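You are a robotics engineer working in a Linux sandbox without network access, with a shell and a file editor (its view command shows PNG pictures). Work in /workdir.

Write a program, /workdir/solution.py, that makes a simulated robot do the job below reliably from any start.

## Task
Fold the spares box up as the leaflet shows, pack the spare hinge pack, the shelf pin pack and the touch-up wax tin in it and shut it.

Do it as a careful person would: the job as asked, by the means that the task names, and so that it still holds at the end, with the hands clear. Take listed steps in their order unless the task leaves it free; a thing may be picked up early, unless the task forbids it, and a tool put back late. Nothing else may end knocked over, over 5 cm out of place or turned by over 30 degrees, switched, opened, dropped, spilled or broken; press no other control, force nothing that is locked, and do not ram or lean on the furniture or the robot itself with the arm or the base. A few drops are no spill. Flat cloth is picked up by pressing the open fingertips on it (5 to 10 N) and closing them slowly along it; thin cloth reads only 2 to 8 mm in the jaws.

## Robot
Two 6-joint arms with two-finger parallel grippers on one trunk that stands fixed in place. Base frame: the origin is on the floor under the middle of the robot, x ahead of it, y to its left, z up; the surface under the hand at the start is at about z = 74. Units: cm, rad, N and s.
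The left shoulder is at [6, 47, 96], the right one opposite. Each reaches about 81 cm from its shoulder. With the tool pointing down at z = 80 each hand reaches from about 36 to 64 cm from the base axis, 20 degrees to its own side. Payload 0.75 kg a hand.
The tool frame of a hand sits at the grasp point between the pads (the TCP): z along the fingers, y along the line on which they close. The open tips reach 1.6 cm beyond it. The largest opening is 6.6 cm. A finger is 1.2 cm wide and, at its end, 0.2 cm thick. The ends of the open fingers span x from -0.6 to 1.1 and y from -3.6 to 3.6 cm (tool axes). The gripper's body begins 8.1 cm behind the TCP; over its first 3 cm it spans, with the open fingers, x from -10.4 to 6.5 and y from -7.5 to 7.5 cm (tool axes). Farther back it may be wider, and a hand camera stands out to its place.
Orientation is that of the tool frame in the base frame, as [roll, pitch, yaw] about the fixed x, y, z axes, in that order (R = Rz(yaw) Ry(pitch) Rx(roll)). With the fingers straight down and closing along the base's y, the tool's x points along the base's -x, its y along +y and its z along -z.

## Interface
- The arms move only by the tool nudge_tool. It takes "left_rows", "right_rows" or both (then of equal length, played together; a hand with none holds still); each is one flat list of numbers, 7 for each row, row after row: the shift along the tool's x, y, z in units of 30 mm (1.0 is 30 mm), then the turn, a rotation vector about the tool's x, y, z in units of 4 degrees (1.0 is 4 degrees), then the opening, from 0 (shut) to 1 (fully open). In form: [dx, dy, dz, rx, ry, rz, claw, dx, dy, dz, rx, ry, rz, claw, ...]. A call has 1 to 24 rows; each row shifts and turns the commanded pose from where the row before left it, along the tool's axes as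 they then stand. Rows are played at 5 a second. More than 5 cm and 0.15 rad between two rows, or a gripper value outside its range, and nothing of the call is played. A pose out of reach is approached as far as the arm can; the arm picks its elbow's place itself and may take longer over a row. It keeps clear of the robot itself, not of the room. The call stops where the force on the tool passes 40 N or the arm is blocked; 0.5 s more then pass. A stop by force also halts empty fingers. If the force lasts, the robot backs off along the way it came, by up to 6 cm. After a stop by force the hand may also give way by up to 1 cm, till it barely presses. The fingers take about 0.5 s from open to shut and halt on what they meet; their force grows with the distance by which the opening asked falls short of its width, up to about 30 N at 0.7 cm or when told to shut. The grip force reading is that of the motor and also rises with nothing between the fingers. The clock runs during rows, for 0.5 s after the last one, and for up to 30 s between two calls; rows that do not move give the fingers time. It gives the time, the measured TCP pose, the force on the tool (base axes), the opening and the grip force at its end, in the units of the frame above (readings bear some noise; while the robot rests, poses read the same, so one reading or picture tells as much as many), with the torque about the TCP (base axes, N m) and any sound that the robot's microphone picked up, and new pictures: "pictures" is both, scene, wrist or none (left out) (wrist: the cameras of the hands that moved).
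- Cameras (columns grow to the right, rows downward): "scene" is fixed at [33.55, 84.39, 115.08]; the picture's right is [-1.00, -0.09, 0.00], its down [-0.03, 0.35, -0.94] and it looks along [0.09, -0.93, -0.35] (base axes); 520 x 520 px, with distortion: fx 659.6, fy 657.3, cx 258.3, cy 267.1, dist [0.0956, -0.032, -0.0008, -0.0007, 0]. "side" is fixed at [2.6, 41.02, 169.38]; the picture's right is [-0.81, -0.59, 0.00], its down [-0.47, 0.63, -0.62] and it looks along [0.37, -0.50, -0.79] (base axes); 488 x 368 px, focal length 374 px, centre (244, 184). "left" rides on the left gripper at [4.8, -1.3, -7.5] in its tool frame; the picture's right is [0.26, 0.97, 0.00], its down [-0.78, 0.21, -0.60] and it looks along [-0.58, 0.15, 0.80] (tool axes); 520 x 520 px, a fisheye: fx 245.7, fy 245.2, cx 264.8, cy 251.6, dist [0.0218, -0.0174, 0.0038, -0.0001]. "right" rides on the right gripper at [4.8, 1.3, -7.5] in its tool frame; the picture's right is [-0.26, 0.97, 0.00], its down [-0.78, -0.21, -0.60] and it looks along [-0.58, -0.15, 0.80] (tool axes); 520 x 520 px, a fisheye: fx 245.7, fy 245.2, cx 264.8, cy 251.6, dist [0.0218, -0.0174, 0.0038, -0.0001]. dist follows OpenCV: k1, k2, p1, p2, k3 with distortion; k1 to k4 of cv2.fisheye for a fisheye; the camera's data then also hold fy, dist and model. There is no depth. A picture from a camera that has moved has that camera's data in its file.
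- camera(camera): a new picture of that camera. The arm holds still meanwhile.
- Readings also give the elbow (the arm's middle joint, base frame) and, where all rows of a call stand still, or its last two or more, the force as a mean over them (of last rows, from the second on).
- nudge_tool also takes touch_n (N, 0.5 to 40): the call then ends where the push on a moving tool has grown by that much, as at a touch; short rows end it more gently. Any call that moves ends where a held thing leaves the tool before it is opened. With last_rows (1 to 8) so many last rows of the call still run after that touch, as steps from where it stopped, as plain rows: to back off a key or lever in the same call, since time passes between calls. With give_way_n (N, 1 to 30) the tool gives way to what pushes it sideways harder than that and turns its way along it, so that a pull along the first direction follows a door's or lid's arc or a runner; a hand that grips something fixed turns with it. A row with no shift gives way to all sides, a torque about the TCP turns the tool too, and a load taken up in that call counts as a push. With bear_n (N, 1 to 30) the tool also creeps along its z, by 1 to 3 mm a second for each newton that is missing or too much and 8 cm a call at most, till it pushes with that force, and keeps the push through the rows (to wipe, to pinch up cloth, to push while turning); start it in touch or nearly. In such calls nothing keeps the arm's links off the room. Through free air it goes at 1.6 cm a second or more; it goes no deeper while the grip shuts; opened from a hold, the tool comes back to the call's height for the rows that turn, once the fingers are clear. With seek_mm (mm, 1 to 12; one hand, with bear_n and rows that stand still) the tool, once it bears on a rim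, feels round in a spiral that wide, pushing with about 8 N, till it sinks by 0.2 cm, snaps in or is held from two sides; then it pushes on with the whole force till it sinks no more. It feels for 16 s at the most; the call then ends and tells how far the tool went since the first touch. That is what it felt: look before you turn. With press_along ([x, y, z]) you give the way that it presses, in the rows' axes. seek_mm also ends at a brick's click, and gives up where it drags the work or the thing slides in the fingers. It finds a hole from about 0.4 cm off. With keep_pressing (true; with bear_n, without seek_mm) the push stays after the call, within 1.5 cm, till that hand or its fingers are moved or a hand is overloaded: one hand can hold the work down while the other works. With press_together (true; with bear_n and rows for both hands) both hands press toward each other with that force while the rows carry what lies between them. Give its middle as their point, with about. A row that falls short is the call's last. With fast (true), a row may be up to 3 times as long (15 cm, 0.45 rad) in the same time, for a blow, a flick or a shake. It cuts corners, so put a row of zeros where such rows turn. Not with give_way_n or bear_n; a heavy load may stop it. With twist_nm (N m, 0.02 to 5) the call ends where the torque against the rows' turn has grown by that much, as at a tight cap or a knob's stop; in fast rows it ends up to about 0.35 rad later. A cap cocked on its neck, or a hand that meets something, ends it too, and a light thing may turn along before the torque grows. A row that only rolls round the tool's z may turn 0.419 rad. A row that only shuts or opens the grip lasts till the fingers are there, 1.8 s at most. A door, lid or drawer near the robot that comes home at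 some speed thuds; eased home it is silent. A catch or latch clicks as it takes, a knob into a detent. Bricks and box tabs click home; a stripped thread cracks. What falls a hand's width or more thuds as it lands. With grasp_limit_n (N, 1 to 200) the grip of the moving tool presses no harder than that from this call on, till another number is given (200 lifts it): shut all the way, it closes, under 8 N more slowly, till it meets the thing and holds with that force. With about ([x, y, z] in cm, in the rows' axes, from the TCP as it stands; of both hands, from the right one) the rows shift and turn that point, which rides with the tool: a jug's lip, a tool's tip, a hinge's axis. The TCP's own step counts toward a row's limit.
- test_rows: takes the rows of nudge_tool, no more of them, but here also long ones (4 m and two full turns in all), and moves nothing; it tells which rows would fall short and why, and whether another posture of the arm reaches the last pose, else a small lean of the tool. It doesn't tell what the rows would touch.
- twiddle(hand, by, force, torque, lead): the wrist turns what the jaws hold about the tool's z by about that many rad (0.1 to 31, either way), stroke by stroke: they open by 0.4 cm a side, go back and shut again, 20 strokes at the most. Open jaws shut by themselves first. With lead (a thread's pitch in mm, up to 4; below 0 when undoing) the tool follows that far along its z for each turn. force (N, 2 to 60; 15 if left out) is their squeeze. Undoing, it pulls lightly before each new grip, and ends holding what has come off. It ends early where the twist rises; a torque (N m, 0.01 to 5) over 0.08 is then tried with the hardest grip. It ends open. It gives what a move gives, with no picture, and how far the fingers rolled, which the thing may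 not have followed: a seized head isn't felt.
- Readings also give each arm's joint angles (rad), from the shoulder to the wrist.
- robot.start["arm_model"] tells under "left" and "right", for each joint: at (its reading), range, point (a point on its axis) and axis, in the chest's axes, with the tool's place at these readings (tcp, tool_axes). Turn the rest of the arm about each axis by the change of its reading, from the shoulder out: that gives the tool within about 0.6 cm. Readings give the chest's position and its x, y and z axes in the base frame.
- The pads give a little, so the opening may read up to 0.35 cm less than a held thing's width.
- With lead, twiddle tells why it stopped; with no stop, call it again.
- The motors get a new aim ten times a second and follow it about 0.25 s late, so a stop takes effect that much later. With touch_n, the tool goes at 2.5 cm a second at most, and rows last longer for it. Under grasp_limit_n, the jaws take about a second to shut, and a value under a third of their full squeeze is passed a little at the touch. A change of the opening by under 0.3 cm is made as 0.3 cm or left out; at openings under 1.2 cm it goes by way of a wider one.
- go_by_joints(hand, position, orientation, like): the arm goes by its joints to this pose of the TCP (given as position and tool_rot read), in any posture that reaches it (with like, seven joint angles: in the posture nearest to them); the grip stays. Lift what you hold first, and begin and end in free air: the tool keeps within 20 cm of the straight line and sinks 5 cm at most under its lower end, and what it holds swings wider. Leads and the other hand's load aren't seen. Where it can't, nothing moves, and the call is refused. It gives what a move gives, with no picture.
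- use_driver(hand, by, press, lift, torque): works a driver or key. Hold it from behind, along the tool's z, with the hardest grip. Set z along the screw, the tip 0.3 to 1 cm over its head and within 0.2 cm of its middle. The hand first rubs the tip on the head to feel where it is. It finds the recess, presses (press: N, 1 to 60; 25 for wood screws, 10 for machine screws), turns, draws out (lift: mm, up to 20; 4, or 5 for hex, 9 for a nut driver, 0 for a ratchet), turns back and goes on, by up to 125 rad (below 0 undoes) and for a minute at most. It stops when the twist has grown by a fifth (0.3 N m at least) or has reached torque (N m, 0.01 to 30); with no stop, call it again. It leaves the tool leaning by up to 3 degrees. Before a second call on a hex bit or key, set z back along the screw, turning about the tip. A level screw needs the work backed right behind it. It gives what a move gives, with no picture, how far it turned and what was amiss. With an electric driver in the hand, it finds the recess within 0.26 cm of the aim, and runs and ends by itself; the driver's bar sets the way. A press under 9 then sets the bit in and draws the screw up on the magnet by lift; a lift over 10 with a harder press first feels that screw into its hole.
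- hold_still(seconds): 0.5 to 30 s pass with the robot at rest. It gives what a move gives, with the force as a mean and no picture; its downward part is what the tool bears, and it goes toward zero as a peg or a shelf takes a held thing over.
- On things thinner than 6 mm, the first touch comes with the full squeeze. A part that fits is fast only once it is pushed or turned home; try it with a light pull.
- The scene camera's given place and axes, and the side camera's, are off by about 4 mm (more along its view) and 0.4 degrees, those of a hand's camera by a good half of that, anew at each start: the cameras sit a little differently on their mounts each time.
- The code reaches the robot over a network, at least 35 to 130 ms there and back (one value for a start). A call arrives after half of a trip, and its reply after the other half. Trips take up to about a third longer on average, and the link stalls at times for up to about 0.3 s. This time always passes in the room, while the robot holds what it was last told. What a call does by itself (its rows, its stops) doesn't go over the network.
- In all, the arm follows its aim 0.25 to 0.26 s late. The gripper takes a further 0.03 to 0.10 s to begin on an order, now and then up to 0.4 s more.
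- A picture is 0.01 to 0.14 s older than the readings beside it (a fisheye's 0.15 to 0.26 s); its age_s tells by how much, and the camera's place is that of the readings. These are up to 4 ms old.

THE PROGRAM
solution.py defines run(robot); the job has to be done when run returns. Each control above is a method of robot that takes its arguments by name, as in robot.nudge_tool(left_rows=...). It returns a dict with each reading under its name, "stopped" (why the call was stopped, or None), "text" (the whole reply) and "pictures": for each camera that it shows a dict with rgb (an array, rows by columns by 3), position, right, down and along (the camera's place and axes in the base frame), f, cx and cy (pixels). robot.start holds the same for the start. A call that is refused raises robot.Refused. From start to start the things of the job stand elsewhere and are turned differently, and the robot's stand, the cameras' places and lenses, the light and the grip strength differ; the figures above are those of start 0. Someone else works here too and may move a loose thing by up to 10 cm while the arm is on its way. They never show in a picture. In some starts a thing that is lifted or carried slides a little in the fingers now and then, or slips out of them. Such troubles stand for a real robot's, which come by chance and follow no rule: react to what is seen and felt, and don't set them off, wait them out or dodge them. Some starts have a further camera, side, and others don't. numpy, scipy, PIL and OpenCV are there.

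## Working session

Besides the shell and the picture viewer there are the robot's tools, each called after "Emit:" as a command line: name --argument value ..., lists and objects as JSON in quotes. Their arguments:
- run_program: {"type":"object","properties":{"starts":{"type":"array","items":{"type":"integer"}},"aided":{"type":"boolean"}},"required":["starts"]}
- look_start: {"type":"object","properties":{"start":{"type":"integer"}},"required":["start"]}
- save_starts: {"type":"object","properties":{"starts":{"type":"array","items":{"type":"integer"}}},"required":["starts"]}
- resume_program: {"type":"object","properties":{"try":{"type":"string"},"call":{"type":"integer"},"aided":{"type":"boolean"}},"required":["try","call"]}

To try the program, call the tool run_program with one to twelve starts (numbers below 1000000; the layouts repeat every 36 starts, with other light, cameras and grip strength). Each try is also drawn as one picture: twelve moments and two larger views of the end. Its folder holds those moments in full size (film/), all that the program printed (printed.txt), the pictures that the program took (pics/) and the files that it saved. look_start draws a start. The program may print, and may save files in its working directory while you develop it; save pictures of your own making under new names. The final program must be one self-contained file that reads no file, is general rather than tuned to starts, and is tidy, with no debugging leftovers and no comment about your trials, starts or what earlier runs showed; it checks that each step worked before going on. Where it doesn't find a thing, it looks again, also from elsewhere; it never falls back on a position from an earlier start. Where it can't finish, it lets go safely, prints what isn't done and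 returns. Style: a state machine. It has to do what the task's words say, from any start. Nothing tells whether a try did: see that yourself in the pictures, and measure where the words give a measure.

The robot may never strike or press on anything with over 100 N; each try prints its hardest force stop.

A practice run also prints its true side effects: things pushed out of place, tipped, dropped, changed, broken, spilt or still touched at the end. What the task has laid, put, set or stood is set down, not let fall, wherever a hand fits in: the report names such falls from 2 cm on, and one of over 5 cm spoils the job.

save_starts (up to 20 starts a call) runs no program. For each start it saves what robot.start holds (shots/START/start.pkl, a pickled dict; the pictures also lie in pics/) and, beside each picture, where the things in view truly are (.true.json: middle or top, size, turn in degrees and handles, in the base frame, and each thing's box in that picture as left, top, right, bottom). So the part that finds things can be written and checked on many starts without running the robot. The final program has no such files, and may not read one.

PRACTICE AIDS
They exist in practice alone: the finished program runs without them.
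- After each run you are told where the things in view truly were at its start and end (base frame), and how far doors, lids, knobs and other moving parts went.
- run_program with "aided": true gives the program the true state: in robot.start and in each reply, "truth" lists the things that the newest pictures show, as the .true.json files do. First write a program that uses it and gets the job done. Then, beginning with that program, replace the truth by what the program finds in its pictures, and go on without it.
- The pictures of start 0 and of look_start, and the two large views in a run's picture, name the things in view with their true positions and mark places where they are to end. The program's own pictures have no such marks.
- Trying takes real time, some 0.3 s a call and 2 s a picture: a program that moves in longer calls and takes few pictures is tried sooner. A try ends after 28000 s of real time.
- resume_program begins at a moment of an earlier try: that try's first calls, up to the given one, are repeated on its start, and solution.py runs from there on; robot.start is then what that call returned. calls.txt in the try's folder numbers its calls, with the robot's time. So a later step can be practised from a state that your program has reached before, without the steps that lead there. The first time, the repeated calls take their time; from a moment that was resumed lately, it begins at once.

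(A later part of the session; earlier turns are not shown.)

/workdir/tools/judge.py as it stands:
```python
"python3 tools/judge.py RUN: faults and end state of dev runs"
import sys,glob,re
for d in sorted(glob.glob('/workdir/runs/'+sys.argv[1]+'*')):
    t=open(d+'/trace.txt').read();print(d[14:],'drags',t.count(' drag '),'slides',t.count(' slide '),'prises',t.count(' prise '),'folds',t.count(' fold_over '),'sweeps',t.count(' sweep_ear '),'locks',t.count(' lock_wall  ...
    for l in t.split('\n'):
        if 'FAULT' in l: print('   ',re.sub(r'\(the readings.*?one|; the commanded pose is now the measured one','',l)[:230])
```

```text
truly, at the end (base frame, cm): spares box middle [38.4, -5.2, 74.1], turned 0.0 degrees; spare hinge pack middle [41.8, -5.0, 75.5], turned 91.0 degrees; spares box inside top [38.4, -5.0, 74.3], turned 0.0 degrees; shelf pin pack middle [34.7, -8.4, 75.4], turned 92.0 degrees; touch-up wax tin middle [34.4, -1.6, 75.5], turned 130.0 degrees; spares box wall top middle [38.4, -13.5, 79.5], turned to 82.6 degrees (shut 90.0, open 0.0); spares box left front ear middle [31.7, -13.5, 76.8], turned to 89.6 degrees (shut 90.0, open 0.0); spares box front wall middle [38.4, -13.8, 76.8], turned to 89.5 degrees (shut 90.0, open 0.0); spares box inner wall middle [38.4, -13.1, 76.9], turned to 96.5 degrees (shut 90.0, open 0.0); spares box lid flap middle [38.4, -12.7, 76.9], turned to 86.3 degrees (shut 90.0, open 0.0); spares box right front ear middle [45.1, -13.5, 76.8], turned to 89.6 degrees (shut 90.0, open 0.0); spares box left side middle [28.7, -5.2, 76.8], turned to 89.7 degrees (shut 90.0, open 0.0); spares box left lid wing middle [29.3, -4.8, 77.2], turned to 93.2 degrees (shut 90.0, open 0.0); spares box lid middle [38.4, -4.5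, 79.3], turned to 93.5 degrees (shut 90.0, open 0.0); spares box left back ear middle [31.6, 3.2, 76.8], turned to 89.5 degrees (shut 90.0, open 0.0); spares box back wall middle [38.3, 3.6, 76.8], turned to 87.7 degrees (shut 90.0, open 0.0)
truly, parts that move: spares box back wall turns from 90 (shut) to 0 (open) degrees: -0 at the start, -0.6 to 90.5 on the way, 87.7 at the end; spares box lid turns from 90 (shut) to 0 (open) degrees: 0 at the start, -1.5 to 93.5 on the way, 93.5 at the end; spares box right back ear turns from 90 (shut) to 0 (open) degrees: 0 at the start, -29.8 to 143 on the way, 89.5 at the end; spares box right lid wing turns from 90 (shut) to 0 (open) degrees: 0 at the start, 0 to 154.9 on the way, 91.8 at the end; spares box inner wall turns from 90 (shut) to 0 (open) degrees: -0 at the start, -0 to 109.5 on the way, 96.5 at the end; spares box left back ear turns from 90 (shut) to 0 (open) degrees: 0 at the start, -50.1 to 146.7 on the way, 89.5 at the end; spares box wall top turns from 90 (shut) to 0 (open) degrees: -0 at the start, -0 to 105.8 on the way, 82.6 at the end; spares box right side turns from 90 (shut) to 0 (open) degrees: 0 at the start, 0 to 147.3 on the way, 89.5 at the end
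END 916 135 gap 1

start 102: the program ran to its end; ended at 2056 s after 947 calls; force stops 0; side effects: none; picture: runs/098_start102/film.png
truly, at the start (base frame, cm): spares box middle [28.9, -13.2, 74.1], turned 13.0 degrees; spare hinge pack middle [55.8, -29.8, 75.2], turned -98.0 degrees; spares box inside top [28.9, -13.0, 74.3], turned 13.0 degrees; shelf pin pack middle [34.2, -43.8, 75.1], turned 70.0 degrees; touch-up wax tin middle [33.7, 39.0, 75.2], turned 102.0 degrees; spares box right back ear middle [38.3, 0.6, 74.1], turned to 0.0 degrees (shut 90.0, open 0.0); spares box back wall middle [26.3, -2.2, 74.1], turned to -0.0 degrees (shut 90.0, open 0.0); spares box right lid wing middle [34.7, 11.3, 74.1], turned to 0.0 degrees (shut 90.0, open 0.0); spares box right side middle [40.9, -10.4, 74.1], turned to 0.0 degrees (shut 90.0, open 0.0); spares box lid middle [23.8, 8.3, 74.1], turned to 0.0 degrees (shut 90.0, open 0.0); spares box inner wall middle [32.9, -30.0, 74.1], turned to -0.0 degrees (shut 90.0, open 0.0); spares box wall top middle [32.2, -27.1, 74.1], turned to -0.0 degrees (shut 90.0, open 0.0); spares box front wall middle [31.5, -24.2, 74.1], turned to -0.0 degrees (shut 90.0, open 0.0); spares box left back ear middle [14.4, -5.1, 74.1], turned to 0.0 degrees (shut 90.0, open 0.0); spares box right front ear middle [43.5, -21.3, 74.1], turned to -0.0 degrees (shut 90.0, open 0.0); spares box lid flap middle [21.4, 18.4, 74.1], turned to 0.0 degrees (shut 90.0, open 0.0)
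truly, at the end (base frame, cm): spares box middle [38.8, -4.2, 74.1], turned 0.0 degrees; spare hinge pack middle [42.1, -4.2, 75.5], turned -90.0 degrees; spares box inside top [38.8, -4.0, 74.3], turned 0.0 degrees; shelf pin pack middle [34.9, -7.3, 75.4], turned 90.0 degrees; touch-up wax tin middle [34.8, -0.6, 75.5], turned 31.0 degrees; spares box wall top middle [38.8, -12.6, 79.5], turned to 83.5 degrees (shut 90.0, open 0.0); spares box left front ear middle [32.1, -12.6, 76.8], turned to 89.6 degrees (shut 90.0, open 0.0); spares box front wall middle [38.8, -12.9, 76.8], turned to 89.5 degrees (shut 90.0, open 0.0); spares box inner wall middle [38.8, -12.2, 76.9], turned to 95.9 degrees (shut 90.0, open 0.0); spares box lid flap middle [38.8, -11.7, 76.7], turned to 85.4 degrees (shut 90.0, open 0.0); spares box right front ear middle [45.5, -12.5, 76.8], turned to 89.6 degrees (shut 90.0, open 0.0); spares box left side middle [29.1, -4.3, 76.8], turned to 89.6 degrees (shut 90.0, open 0.0); spares box left lid wing middle [29.6, -3.8, 77.1], turned to 90.4 degrees (shut 90.0, open 0.0); spares box lid middle [38.7, -3.5, 79.2], turned to 94.1 degrees (shut 90.0, open 0.0); spares box left back ear middle [32.0, 4.1, 76.8], turned to 89.5 degrees (shut 90.0, open 0.0); spares box back wall middle [38.7, 4.6, 76.8], turned to 87.7 degrees (shut 90.0, open 0.0)
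truly, parts that move: spares box right back ear turns from 90 (shut) to 0 (open) degrees: 0 at the start, -27.9 to 144.2 on the way, 89.5 at the end; spares box back wall turns from 90 (shut) to 0 (open) degrees: -0 at the start, -0.5 to 90.5 on the way, 87.7 at the end; spares box right lid wing turns from 90 (shut) to 0 (open) degrees: 0 at the start, 0 to 155 on the way, 91.5 at the end; spares box right side turns from 90 (shut) to 0 (open) degrees: 0 at the start, 0 to 146.8 on the way, 89.6 at the end; spares box lid turns from 90 (shut) to 0 (open) degrees: 0 at the start, -1.7 to 94.2 on the way, 94.1 at the end; spares box inner wall turns from 90 (shut) to 0 (open) degrees: -0 at the start, -0 to 109 on the way, 95.9 at the end; spares box wall top turns from 90 (shut) to 0 (open) degrees: -0 at the start, -0 to 110.6 on the way, 83.5 at the end; spares box front wall turns from 90 (shut) to 0 (open) degrees: -0 at the start, -0.2 to 90.5 on the way, 89.5 at the end
END 947 143 gap -2

start 103: the program ran to its end; ended at 1943 s after 903 calls; force stops 0; side effects: none; picture: runs/098_start103/film.png
truly, at the start (base frame, cm): spares box middle [40.2, -14.3, 74.1], turned 22.0 degrees; spare hinge pack middle [41.9, -41.9, 75.2], turned 178.0 degrees; spares box inside top [40.2, -14.2, 74.3], turned 22.0 degrees; shelf pin pack middle [28.8, -44.1, 75.1], turned 62.0 degrees; touch-up wax tin middle [45.2, 26.3, 75.2], turned -97.0 degrees; spares box back wall middle [36.1, -3.8, 74.1], turned to -0.0 degrees (shut 90.0, open 0.0); spares box lid middle [32.1, 6.2, 74.1], turned to 0.0 degrees (shut 90.0, open 0.0); spares box left back ear middle [24.7, -8.4, 74.1], turned to 0.0 degrees (shut 90.0, open 0.0); spares box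 left lid wing middle [21.5, 2.4, 74.1], turned to 0.0 degrees (shut 90.0, open 0.0); spares box left front ear middle [33.0, -29.4, 74.1], turned to -0.0 degrees (shut 90.0, open 0.0); spares box left side middle [28.8, -18.9, 74.1], turned to 0.0 degrees (shut 90.0, open 0.0); spares box lid flap middle [28.2, 15.8, 74.1], turned to 0.0 degrees (shut 90.0, open 0.0); spares box right lid wing middle [42.4, 10.7, 74.1], turned to 0.0 degrees (shut 90.0, open 0.0); spares box right back ear middle [47.5, 0.7, 74.1], turned to 0.0 degrees (shut 90.0, open 0.0); spares box inner wall middle [46.6, -30.4, 74.1], turned to -0.0 degrees (shut 90.0, open 0.0); spares box wall top middle [45.5, -27.6, 74.1], turned to -0.0 degrees (shut 90.0, open 0.0)
truly, at the end (base frame, cm): spares box middle [36.5, -7.2, 74.1], turned 7.0 degrees; spare hinge pack middle [40.1, -6.7, 75.5], turned -83.0 degrees; spares box inside top [36.5, -7.0, 74.3], turned 7.0 degrees; shelf pin pack middle [33.1, -10.9, 75.4], turned 97.0 degrees; touch-up wax tin middle [32.2, -3.6, 75.5], turned 175.0 degrees; spares box wall top middle [37.6, -15.5, 79.5], turned to 83.5 degrees (shut 90.0, open 0.0); spares box left front ear middle [30.9, -16.3, 76.8], turned to 89.6 degrees (shut 90.0, open 0.0); spares box front wall middle [37.6, -15.8, 76.8], turned to 89.5 degrees (shut 90.0, open 0.0); spares box inner wall middle [37.5, -15.1, 76.9], turned to 95.7 degrees (shut 90.0, open 0.0); spares box lid flap middle [37.5, -14.6, 76.8], turned to 86.1 degrees (shut 90.0, open 0.0); spares box left side middle [26.9, -8.4, 76.8], turned to 89.5 degrees (shut 90.0, open 0.0); spares box left lid wing middle [27.5, -7.9, 77.2], turned to 92.7 degrees (shut 90.0, open 0.0); spares box lid middle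 [36.5, -6.5, 79.2], turned to 93.7 degrees (shut 90.0, open 0.0); spares box right lid wing middle [45.4, -5.6, 77.2], turned to 95.0 degrees (shut 90.0, open 0.0); spares box right side middle [46.1, -6.0, 76.8], turned to 89.5 degrees (shut 90.0, open 0.0); spares box back wall middle [35.5, 1.5, 76.8], turned to 87.7 degrees (shut 90.0, open 0.0)
truly, parts that move: spares box back wall turns from 90 (shut) to 0 (open) degrees: -0 at the start, -0.7 to 90.5 on the way, 87.7 at the end; spares box lid turns from 90 (shut) to 0 (open) degrees: 0 at the start, -1.5 to 93.7 on the way, 93.7 at the end; spares box left back ear turns from 90 (shut) to 0 (open) degrees: 0 at the start, -46.9 to 141.1 on the way, 89.7 at the end; spares box left lid wing turns from 90 (shut) to 0 (open) degrees: 0 at the start, 0 to 156 on the way, 92.7 at the end; spares box left front ear turns from 90 (shut) to 0 (open) degrees: -0 at the start, -47 to 147 on the way, 89.6 at the end; spares box left side turns from 90 (shut) to 0 (open) degrees: 0 at the start, 0 to 151.4 on the way, 89.5 at the end; spares box lid flap turns from 90 (shut) to 0 (open) degrees: 0 at the start, -11.2 to 123.1 on the way, 86.1 at the end; spares box right lid wing turns from 90 (shut) to 0 (open) degrees: 0 at the start, 0 to 160 on the way, 95 at the end
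END 903 133 gap 0

start 104: the program ran to its end; ended at 1941 s after 907 calls; force stops 0; side effects: none; picture: runs/098_start104/film.png
truly, at the start (base frame, cm): spares box middle [34.8, -5.7, 74.1], turned -2.0 degrees; spare hinge pack middle [48.5, -26.9, 75.2], turned 116.0 degrees; spares box inside top [34.8, -5.6, 74.3], turned -2.0 degrees; shelf pin pack middle [37.5, -36.5, 75.1], turned -5.0 degrees; touch-up wax tin middle [33.1, 34.0, 75.2], turned -14.0 degrees; spares box back wall middle [35.3, 5.6, 74.1], turned to -0.0 degrees (shut 90.0, open 0.0); spares box left back ear middle [23.0, 6.0, 74.1], turned to 0.0 degrees (shut 90.0, open 0.0); spares box right back ear middle [47.6, 5.0, 74.1], turned to 0.0 degrees (shut 90.0, open 0.0); spares box lid middle [35.7, 16.4, 74.1], turned to 0.0 degrees (shut 90.0, open 0.0); spares box left side middle [22.5, -5.2, 74.1], turned to 0.0 degrees (shut 90.0, open 0.0); spares box right side middle [47.1, -6.3, 74.1], turned to 0.0 degrees (shut 90.0, open 0.0); spares box inner wall middle [34.1, -23.0, 74.1], turned to -0.0 degrees (shut 90.0, open 0.0); spares box wall top middle [34.2, -20.0, 74.1], turned to -0.0 degrees (shut 90.0, open 0.0); spares box front wall middle [34.3, -17.1, 74.1], turned to -0.0 degrees (shut 90.0, open 0.0); spares box left lid wing middle [24.5, 17.2, 74.1], turned to 0.0 degrees (shut 90.0, open 0.0); spares box right lid wing middle [47.0, 16.2, 74.1], turned to 0.0 degrees (shut 90.0, open 0.0)
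truly, at the end (base frame, cm): spares box middle [37.6, -5.1, 74.1], turned 0.0 degrees; spare hinge pack middle [41.1, -5.0, 75.5], turned -90.0 degrees; spares box inside top [37.6, -4.9, 74.3], turned 0.0 degrees; shelf pin pack middle [33.7, -8.5, 75.4], turned 90.0 degrees; touch-up wax tin middle [33.8, -1.2, 75.5], turned -25.0 degrees; spares box wall top middle [37.5, -13.4, 79.5], turned to 83.0 degrees (shut 90.0, open 0.0); spares box left front ear middle [30.8, -13.4, 76.8], turned to 89.6 degrees (shut 90.0, open 0.0); spares box front wall middle [37.5, -13.8, 76.8], turned to 89.5 degrees (shut 90.0, open 0.0); spares box inner wall middle [37.6, -13.1, 76.9], turned to 96.1 degrees (shut 90.0, open 0.0); spares box lid flap middle [37.6, -12.6, 76.9], turned to 86.4 degrees (shut 90.0, open 0.0); spares box right front ear middle [44.3, -13.5, 76.8], turned to 89.6 degrees (shut 90.0, open 0.0); spares box left side middle [27.9, -5.0, 76.8], turned to 89.5 degrees (shut 90.0, open 0.0); spares box left lid wing middle [28.4, -4.6, 77.2], turned to 90.6 degrees (shut 90.0, open 0.0); spares box lid middle [37.6, -4.4, 79.3], turned to 93.4 degrees (shut 90.0, open 0.0); spares box left back ear middle [30.9, 3.3, 76.8], turned to 89.5 degrees (shut 90.0, open 0.0); spares box back wall middle [37.6, 3.7, 76.8], turned to 87.9 degrees (shut 90.0, open 0.0)
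truly, parts that move: spares box back wall turns from 90 (shut) to 0 (open) degrees: -0 at the start, -0.3 to 90.5 on the way, 87.9 at the end; spares box left back ear turns from 90 (shut) to 0 (open) degrees: 0 at the start, -51.6 to 145 on the way, 89.5 at the end; spares box right back ear turns from 90 (shut) to 0 (open) degrees: 0 at the start, -27.9 to 148 on the way, 89.7 at the end; spares box lid turns from 90 (shut) to 0 (open) degrees: 0 at the start, -1.4 to 93.4 on the way, 93.4 at the end; spares box left side turns from 90 (shut) to 0 (open) degrees: 0 at the start, 0 to 152.7 on the way, 89.5 at the end; spares box right side turns from 90 (shut) to 0 (open) degrees: 0 at the start, 0 to 146.7 on the way, 89.5 at the end; spares box inner wall turns from 90 (shut) to 0 (open) degrees: -0 at the start, -0 to 109.2 on the way, 96.1 at the end; spares box wall top turns from 90 (shut) to 0 (open) degrees: -0 at the start, -0 to 105.1 on the way, 83 at the end
END 907 135 gap 0

start 105: the program ran to its end; ended at 1867 s after 885 calls; force stops 0; side effects: none; picture: runs/098_start105/film.png
truly, at the start (base frame, cm): spares box middle [39.3, -18.6, 74.1], turned -22.0 degrees; spare hinge pack middle [48.6, -56.2, 75.2], turned 52.0 degrees; spares box inside top [39.3, -18.4, 74.3], turned -22.0 degrees; shelf pin pack middle [33.6, -41.7, 75.1], turned -19.0 degrees; touch-up wax tin middle [37.3, 23.2, 75.2], turned -111.0 degrees; spares box left back ear middle [32.0, -3.6, 74.1], turned to 0.0 degrees (shut 90.0, open 0.0); spares box left side middle [27.8, -14.0, 74.1], turned to 0.0 degrees (shut 90.0, open 0.0); spares box left lid wing middle [37.1, 6.4, 74.1], turned to 0.0 degrees (shut 90.0, open 0.0);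 spares box back wall middle [43.4, -8.1, 74.1], turned to -0.0 degrees (shut 90.0, open 0.0); spares box lid middle [47.4, 2.0, 74.1], turned to 0.0 degrees (shut 90.0, open 0.0); spares box left front ear middle [23.7, -24.5, 74.1], turned to -0.0 degrees (shut 90.0, open 0.0); spares box front wall middle [35.1, -29.1, 74.1], turned to -0.0 degrees (shut 90.0, open 0.0); spares box inner wall middle [32.9, -34.6, 74.1], turned to -0.0 degrees (shut 90.0, open 0.0); spares box wall top middle [33.9, -31.9, 74.1], turned to -0.0 degrees (shut 90.0, open 0.0); spares box right back ear middle [54.8, -12.7, 74.1], turned to 0.0 degrees (shut 90.0, open 0.0); spares box lid flap middle [51.3, 11.6, 74.1], turned to 0.0 degrees (shut 90.0, open 0.0)
truly, at the end (base frame, cm): spares box middle [38.2, -4.7, 74.1], turned 1.0 degrees; spare hinge pack middle [41.8, -4.5, 75.5], turned 91.0 degrees; spares box inside top [38.2, -4.6, 74.3], turned 1.0 degrees; shelf pin pack middle [34.6, -7.8, 75.4], turned 92.0 degrees; touch-up wax tin middle [34.2, -1.2, 75.5], turned 164.0 degrees; spares box wall top middle [38.3, -13.1, 79.5], turned to 83.2 degrees (shut 90.0, open 0.0); spares box left front ear middle [31.6, -13.1, 76.8], turned to 89.6 degrees (shut 90.0, open 0.0); spares box front wall middle [38.3, -13.4, 76.8], turned to 89.5 degrees (shut 90.0, open 0.0); spares box inner wall middle [38.3, -12.7, 76.9], turned to 96.0 degrees (shut 90.0, open 0.0); spares box lid flap middle [38.3, -12.3, 76.7], turned to 85.7 degrees (shut 90.0, open 0.0); spares box right front ear middle [45.1, -13.0, 76.8], turned to 89.6 degrees (shut 90.0, open 0.0); spares box left side middle [28.6, -4.8, 76.8], turned to 89.8 degrees (shut 90.0, open 0.0); spares box left lid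 wing middle [29.1, -4.4, 77.1], turned to 90.9 degrees (shut 90.0, open 0.0); spares box lid middle [38.2, -4.0, 79.2], turned to 94.1 degrees (shut 90.0, open 0.0); spares box left back ear middle [31.4, 3.5, 76.8], turned to 89.5 degrees (shut 90.0, open 0.0); spares box back wall middle [38.2, 4.0, 76.8], turned to 87.7 degrees (shut 90.0, open 0.0)
truly, parts that move: spares box left back ear turns from 90 (shut) to 0 (open) degrees: 0 at the start, -67.6 to 144.5 on the way, 89.5 at the end; spares box left side turns from 90 (shut) to 0 (open) degrees: 0 at the start, 0 to 157.6 on the way, 89.8 at the end; spares box left lid wing turns from 90 (shut) to 0 (open) degrees: 0 at the start, 0 to 152.5 on the way, 90.9 at the end; spares box back wall turns from 90 (shut) to 0 (open) degrees: -0 at the start, -0.7 to 90.5 on the way, 87.7 at the end; spares box lid turns from 90 (shut) to 0 (open) degrees: 0 at the start, -1.5 to 94.1 on the way, 94.1 at the end; spares box left front ear turns from 90 (shut) to 0 (open) degrees: -0 at the start, -67.7 to 142.6 on the way, 89.6 at the end; spares box front wall turns from 90 (shut) to 0 (open) degrees: -0 at the start, -0.5 to 89.9 on the way, 89.5 at the end; spares box inner wall turns from 90 (shut) to 0 (open) degrees: -0 at the start, -0 to 109.2 on the way, 96 at the end
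END 885 131 gap 0

start 106: the program ran to its end; ended at 1560 s after 769 calls; force stops 1, the hardest at 40 N; side effects: none; picture: runs/098_start106/film.png
truly, at the start (base frame, cm): spares box middle [39.0, 7.9, 74.1], turned 25.0 degrees; spare hinge pack middle [36.0, -34.0, 75.2], turned 92.0 degrees; spares box inside top [38.9, 8.0, 74.3], turned 25.0 degrees; shelf pin pack middle [45.8, -21.3, 75.1], turned -100.0 degrees; touch-up wax tin middle [48.8, 35.1, 75.2], turned -59.0 degrees; spares box back wall middle [34.2, 18.1, 74.1], turned to -0.0 degrees (shut 90.0, open 0.0); spares box right back ear middle [45.4, 23.2, 74.1], turned to 0.0 degrees (shut 90.0, open 0.0); spares box lid middle [29.7, 27.9, 74.1], turned to 0.0 degrees (shut 90.0, open 0.0); spares box right side middle [50.1, 13.0, 74.1], turned to 0.0 degrees (shut 90.0, open 0.0); spares box right lid wing middle [39.7, 33.0, 74.1], turned to 0.0 degrees (shut 90.0, open 0.0); spares box left back ear middle [23.1, 12.9, 74.1], turned to 0.0 degrees (shut 90.0, open 0.0); spares box left front ear middle [32.5, -7.5, 74.1], turned to -0.0 degrees (shut 90.0, open 0.0); spares box left side middle [27.8, 2.7, 74.1], turned to 0.0 degrees (shut 90.0, open 0.0); spares box left lid wing middle [19.3, 23.5, 74.1], turned to 0.0 degrees (shut 90.0, open 0.0); spares box front wall middle [43.7, -2.4, 74.1], turned to -0.0 degrees (shut 90.0, open 0.0); spares box wall top middle [45.0, -5.1, 74.1], turned to -0.0 degrees (shut 90.0, open 0.0)
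truly, at the end (base frame, cm): spares box middle [39.3, -6.8, 74.1], turned 2.0 degrees; spare hinge pack middle [29.5, -47.9, 75.2], turned 95.0 degrees; spares box inside top [39.3, -6.6, 74.3], turned 2.0 degrees; shelf pin pack middle [44.3, -48.1, 75.1], turned -100.0 degrees; touch-up wax tin middle [48.8, 35.1, 75.2], turned -59.0 degrees; spares box lid flap middle [38.3, 25.6, 76.0], turned to 1.2 degrees (shut 90.0, open 0.0); spares box wall top middle [39.6, -18.7, 78.7], turned to 44.0 degrees (shut 90.0, open 0.0); spares box inner wall middle [39.5, -16.1, 79.4], turned to 76.2 degrees (shut 90.0, open 0.0); spares box left front ear middle [32.8, -15.4, 76.8], turned to 87.5 degrees (shut 90.0, open 0.0); spares box front wall middle [39.6, -17.1, 76.2], turned to 51.8 degrees (shut 90.0, open 0.0); spares box left lid wing middle [27.4, 15.3, 75.3], turned to 0.2 degrees (shut 90.0, open 0.0); spares box lid middle [38.6, 15.3, 75.2], turned to -1.6 degrees (shut 90.0, open 0.0); spares box right front ear middle [46.3, -15.1, 76.8], turned to 86.9 degrees (shut 90.0, open 0.0); spares box right lid wing middle [49.9, 15.9, 75.3], turned to 0.2 degrees (shut 90.0, open 0.0); spares box left side middle [29.6, -7.1, 76.8], turned to 89.9 degrees (shut 90.0, open 0.0); spares box back wall middle [38.9, 4.5, 74.4], turned to 5.6 degrees (shut 90.0, open 0.0)
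truly, parts that move: spares box back wall turns from 90 (shut) to 0 (open) degrees: -0 at the start, -0.3 to 24.6 on the way, 5.6 at the end; spares box right back ear turns from 90 (shut) to 0 (open) degrees: 0 at the start, -27.9 to 144.9 on the way, 85.2 at the end; spares box lid turns from 90 (shut) to 0 (open) degrees: 0 at the start, -1.6 to 8.1 on the way, -1.6 at the end; spares box right side turns from 90 (shut) to 0 (open) degrees: 0 at the start, 0 to 146.8 on the way, 89.4 at the end; spares box right lid wing turns from 90 (shut) to 0 (open) degrees: 0 at the start, 0 to 0.2 on the way, 0.2 at the end; spares box left back ear turns from 90 (shut) to 0 (open) degrees: 0 at the start, -42.1 to 143.7 on the way, 84.7 at the end; spares box left front ear turns from 90 (shut) to 0 (open) degrees: -0 at the start, -42.1 to 146.7 on the way, 87.5 at the end; spares box left side turns from 90 (shut) to 0 (open) degrees: 0 at the start, 0 to 150.1 on the way, 89.9 at the end
front_wall: can't make out the front wall and the inner wall
front_wall: stopped in row 8 (right hand): the force on the tool passed its limit at 40 N (the readings are from after the stop); the commanded pose is now the measured one
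front_wall: can't make out the box
front_wall: can't make out the box
front_wall: can't make out the box
front_wall: can't make out the box
Not done: front wall, back wall, lid flaps, pack, lift lid, shut, tuck, check
END 769 142 gap 180

start 107: the program ran to its end; ended at 1910 s after 900 calls; force stops 0; side effects: none; picture: runs/098_start107/film.png
truly, at the start (base frame, cm): spares box middle [37.0, -6.8, 74.1], turned -10.0 degrees; spare hinge pack middle [43.9, -41.1, 75.2], turned -14.0 degrees; spares box inside top [37.1, -6.7, 74.3], turned -10.0 degrees; shelf pin pack middle [34.0, -39.6, 75.1], turned -86.0 degrees; touch-up wax tin middle [58.3, 32.4, 75.2], turned 144.0 degrees; spares box back wall middle [39.1, 4.3, 74.1], turned to -0.0 degrees (shut 90.0, open 0.0); spares box left back ear middle [27.0, 6.5, 74.1], turned to 0.0 degrees (shut 90.0, open 0.0); spares box lid middle [41.0, 14.9, 74.1], turned to 0.0 degrees (shut 90.0, open 0.0); spares box left lid wing middle [30.0, 17.3, 74.1], turned to 0.0 degrees (shut 90.0, open 0.0); spares box left side middle [24.9, -4.6, 74.1], turned to 0.0 degrees (shut 90.0, open 0.0); spares box right back ear middle [51.2, 2.0, 74.1], turned to 0.0 degrees (shut 90.0, open 0.0); spares box right lid wing middle [52.2, 13.2, 74.1], turned to 0.0 degrees (shut 90.0, open 0.0); spares box lid flap middle [42.9, 25.1, 74.1], turned to 0.0 degrees (shut 90.0, open 0.0); spares box inner wall middle [33.9, -23.8, 74.1], turned to -0.0 degrees (shut 90.0, open 0.0); spares box right side middle [49.1, -9.1, 74.1], turned to 0.0 degrees (shut 90.0, open 0.0); spares box right front ear middle [47.1, -20.1, 74.1], turned to -0.0 degrees (shut 90.0, open 0.0)
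truly, at the end (base frame, cm): spares box middle [37.4, -4.7, 74.1], turned 0.0 degrees; spare hinge pack middle [41.0, -4.9, 75.5], turned 91.0 degrees; spares box inside top [37.4, -4.5, 74.3], turned 0.0 degrees; shelf pin pack middle [33.7, -8.1, 75.4], turned -90.0 degrees; touch-up wax tin middle [33.3, -1.0, 75.5], turned 78.0 degrees; spares box wall top middle [37.4, -13.0, 79.5], turned to 83.6 degrees (shut 90.0, open 0.0); spares box left front ear middle [30.7, -13.1, 76.8], turned to 89.6 degrees (shut 90.0, open 0.0); spares box front wall middle [37.4, -13.4, 76.8], turned to 89.5 degrees (shut 90.0, open 0.0); spares box inner wall middle [37.4, -12.7, 76.9], turned to 95.6 degrees (shut 90.0, open 0.0); spares box lid flap middle [37.4, -12.2, 76.9], turned to 86.2 degrees (shut 90.0, open 0.0); spares box right front ear middle [44.2, -13.0, 76.8], turned to 89.6 degrees (shut 90.0, open 0.0); spares box left side middle [27.7, -4.8, 76.8], turned to 89.5 degrees (shut 90.0, open 0.0); spares box left lid wing middle [28.2, -4.3, 77.2], turned to 90.9 degrees (shut 90.0, open 0.0); spares box lid middle [37.4, -4.0, 79.3], turned to 93.6 degrees (shut 90.0, open 0.0); spares box left back ear middle [30.6, 3.6, 76.8], turned to 89.5 degrees (shut 90.0, open 0.0); spares box back wall middle [37.3, 4.1, 76.8], turned to 87.7 degrees (shut 90.0, open 0.0)
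truly, parts that move: spares box back wall turns from 90 (shut) to 0 (open) degrees: -0 at the start, -0.4 to 90.5 on the way, 87.7 at the end; spares box left back ear turns from 90 (shut) to 0 (open) degrees: 0 at the start, -54.4 to 147.8 on the way, 89.5 at the end; spares box lid turns from 90 (shut) to 0 (open) degrees: 0 at the start, -1.7 to 93.6 on the way, 93.6 at the end; spares box left lid wing turns from 90 (shut) to 0 (open) degrees: 0 at the start, 0 to 153.1 on the way, 90.9 at the end; spares box left side turns from 90 (shut) to 0 (open) degrees: 0 at the start, 0 to 153.5 on the way, 89.5 at the end; spares box right back ear turns from 90 (shut) to 0 (open) degrees: 0 at the start, -27.9 to 145.6 on the way, 89.5 at the end; spares box right lid wing turns from 90 (shut) to 0 (open) degrees: 0 at the start, 0 to 159 on the way, 93.9 at the end; spares box lid flap turns from 90 (shut) to 0 (open) degrees: 0 at the start, -12 to 129.7 on the way, 86.2 at the end
END 900 136 gap -1
```

```bash
cd /workdir; python3 tools/judge.py 098; sed -n '/== front_wall/,$p' runs/098_start106/trace.txt | cut -c1-200 | head -40
```

```text
098_start100 drags 2 slides 7 prises 11 folds 7 sweeps 4 locks 1
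    #266 FAULT stopped in row 13 (right hand): the force on the tool passed its limit at 40 N (the readings are from after the stop); the commanded pose is now the m ['crease_inner_wall:191', 'prise_up:150', 'perform:44', 'perform:225
098_start101 drags 1 slides 8 prises 10 folds 6 sweeps 4 locks 1
098_start102 drags 1 slides 7 prises 12 folds 5 sweeps 4 locks 0
098_start103 drags 0 slides 7 prises 10 folds 7 sweeps 4 locks 1
098_start104 drags 0 slides 6 prises 12 folds 5 sweeps 4 locks 1
098_start105 drags 1 slides 4 prises 10 folds 6 sweeps 4 locks 0
098_start106 drags 3 slides 2 prises 5 folds 2 sweeps 4 locks 0
    #510 FAULT can't make out the front wall and the inner wall ['front_wall:236', 'look:37', 'look:211']
    #599 FAULT stopped in row 8 (right hand): the force on the tool passed its limit at 40 N (the readings are from after the stop); the commanded pose is now the me ['front_wall:240', 'perform:44', 'perform:225', 'roll_wall_over:227'
    #654 FAULT can't make out the box ['front_wall:240', 'perform:44', 'perform:218', 'look:37', 'look:211']
    #695 FAULT can't make out the box ['front_wall:240', 'perform:44', 'perform:218', 'look:37', 'look:211']
    #729 FAULT can't make out the box ['front_wall:240', 'perform:44', 'perform:218', 'look:37', 'look:211']
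    #763 FAULT can't make out the box ['front_wall:240', 'perform:44', 'perform:218', 'look:37', 'look:211']
098_start107 drags 0 slides 8 prises 11 folds 5 sweeps 4 locks 1
098_start96 drags 0 slides 8 prises 10 folds 5 sweeps 4 locks 0
    #78 FAULT stopped in row 9 (right hand): the force on the tool passed its limit at 40 N (the readings are from after the stop); the commanded pose is now the me ['survey:112', 'calibrate:78', 'go:263', 'play:260', 'play:375']
098_start97 drags 0 slides 4 prises 11 folds 6 sweeps 4 locks 0
098_start98 drags 1 slides 5 prises 10 folds 5 sweeps 4 locks 1
    #331 FAULT can't make out the near front ear ['ears:210', 'fold_to:170', 'look:37', 'look:211']
    #720 FAULT the right hand can't reach [ 66.3 -29.9  75. ] ['pack:309', 'stow:290', 'put_aside:55', 'put_aside:506', '__enter__:141', 'in_hand:493', 'pick:459', 'go:263', 'play:260', 'play:354', 'commands:207', 'solve:175']
098_start99 drags 2 slides 5 prises 14 folds 6 sweeps 4 locks 1
    #767 FAULT stopped in row 4 (left hand): the force on the tool passed its limit at 40 N (the readings are from after the stop); the commanded pose is now the mea ['lid_flaps:275', 'prise_up:150', 'perform:44', 'perform:225', 'pris
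== front_wall #464 t=957 in=23/22 ns=90/90 nfe=89/88 nbe=86/86 fs=89/88 ffe=90/89 fbe=86/86 @39.4,-4.1,3 e-0.3,-0.4,-1
#464 press l
#474 lift_front_wall r
#486   look r 1p q0.80 fw=37/37 @40.0,-3.8,4 e0.3,0.0,1
#486 break_wall_top r
#510   look r 5p q0.76 fw=22/43 top=55/18 in=25/20 @39.7,-4.5,3 e0.3,0.1,0
#510 FAULT can't make out the front wall and the inner wall ['front_wall:236', 'look:37', 'look:211']
== recover #510 t=1051 fw=22/43 top=55/18 in=25/20 ns=89/90 nfe=88/88 nbe=86/86 fs=89/88 ffe=90/89 fbe=86/86 @39.7,-4.5,3 e0.3,0.1,0
#518   look l 1p q0.82  @39.6,-4.7,3 e0.2,-0.2,0
#549   look r 8p q0.80 top=54/18 in=4/20 @39.7,-4.6,3 e0.3,-0.1,0
== front_wall #549 t=1139 fw=18/43 top=54/18 in=4/20 ns=90/90 nfe=89/88 nbe=86/86 fs=88/88 ffe=90/89 fbe=87/86 @39.7,-4.6,3 e0.3,-0.1,0
#549 press l
#556 break_wall_top r
#562   look r 1p q0.68 top=54/18 @39.7,-4.6,3 e0.3,-0.1,0
#575   look r 2p q0.88 fw=24/25 in=25/17 @39.7,-4.5,4 e0.2,0.0,1
#575 roll_wall_over r
#599 FAULT stopped in row 8 (right hand): the force on the tool passed its limit at 40 N (the readings are from after the stop); the commanded pose is now the me ['front_wall:240', 'perform:44', 'perf
== recover #599 t=1241 fw=26/91 top=56/31 in=23/132 bw=0/16 ns=89/90 nfe=88/90 nbe=86/85 fs=89/90 ffe=89/90 fbe=87/86 @39.8,-4.4,4 e0.7,1.0,1
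#621   look l 4p q0.62 top=56/44 @39.6,-5.3,1 e0.3,1.5,0
== front_wall #621 t=1281 fw=34/52? top=56/44 in=26/76 bw=0/6 ns=90/90 nfe=88/88? nbe=86/85 fs=90/90 ffe=89/87 fbe=87/85 @39.6,-5.3,1 e0.3,1.5,0
#621 press l
#634   look l 3p q0.60 top=56/44 @39.6,-5.3,1 e0.3,1.5,0
#639 roll_wall_over r
#654   look r 4p q0.39 top=56/44 @39.6,-5.3,1 e0.3,1.5,-1
#654 FAULT can't make out the box ['front_wall:240', 'perform:44', 'perform:218', 'look:37', 'look:211']
== recover #654 t=1350 fw=34/52 top=56/44 in=25/76 bw=0/6 ns=90/90 nfe=88/88 nbe=86/85 fs=90/90 ffe=89/87 fbe=87/85 @39.6,-5.3,1 e0.3,1.5,-1
#668   look l 3p q0.61 top=56/44 @39.6,-6.8,2 e0.3,-0.0,-0
== front_wall #668 t=1376 fw=34/52? top=56/44 in=25/76? bw=1/6 ns=90/90 nfe=88/88? nbe=85/85 fs=90/90 ffe=90/87? fbe=86/85 @39.6,-6.8,2 e0.3,-0.0,-0
#668 press l
#675   look l 1p q0.65  @39.6,-6.9,2 e0.3,-0.1,-0
#680 roll_wall_over r
#695   look r 4p q0.36 top=56/44 @39.6,-6.9,2 e0.3,-0.1,-0
#695 FAULT can't make out the box ['front_wall:240', 'perform:44', 'perform:218', 'look:37', 'look:211']
== recover #695 t=1426 fw=34/52 top=56/44 in=25/76 bw=1/6 ns=90/90 nfe=89/88 nbe=84/85 fs=90/90 ffe=90/87 fbe=85/85 @39.6,-6.9,2 e0.3,-0.1,-0
#703   look l 1p q0.66  @39.6,-6.9,2 e0.3,-0.1,-0
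== front_wall #703 t=1440 fw=34/52? top=56/44? in=25/76 bw=1/6 ns=90/90 nfe=89/88 nbe=84/85 fs=90/90 ffe=90/87? fbe=85/85 @39.6,-6.9,2 e0.3,-0.1,-0
#703 press l
#709   look l 1p q0.64  @39.6,-6.9,2 e0.3,-0.1,-0
#714 roll_wall_over r
#729   look r 4p q0.37 top=56/44 @39.6,-6.9,2 e0.3,-0.1,-0
```

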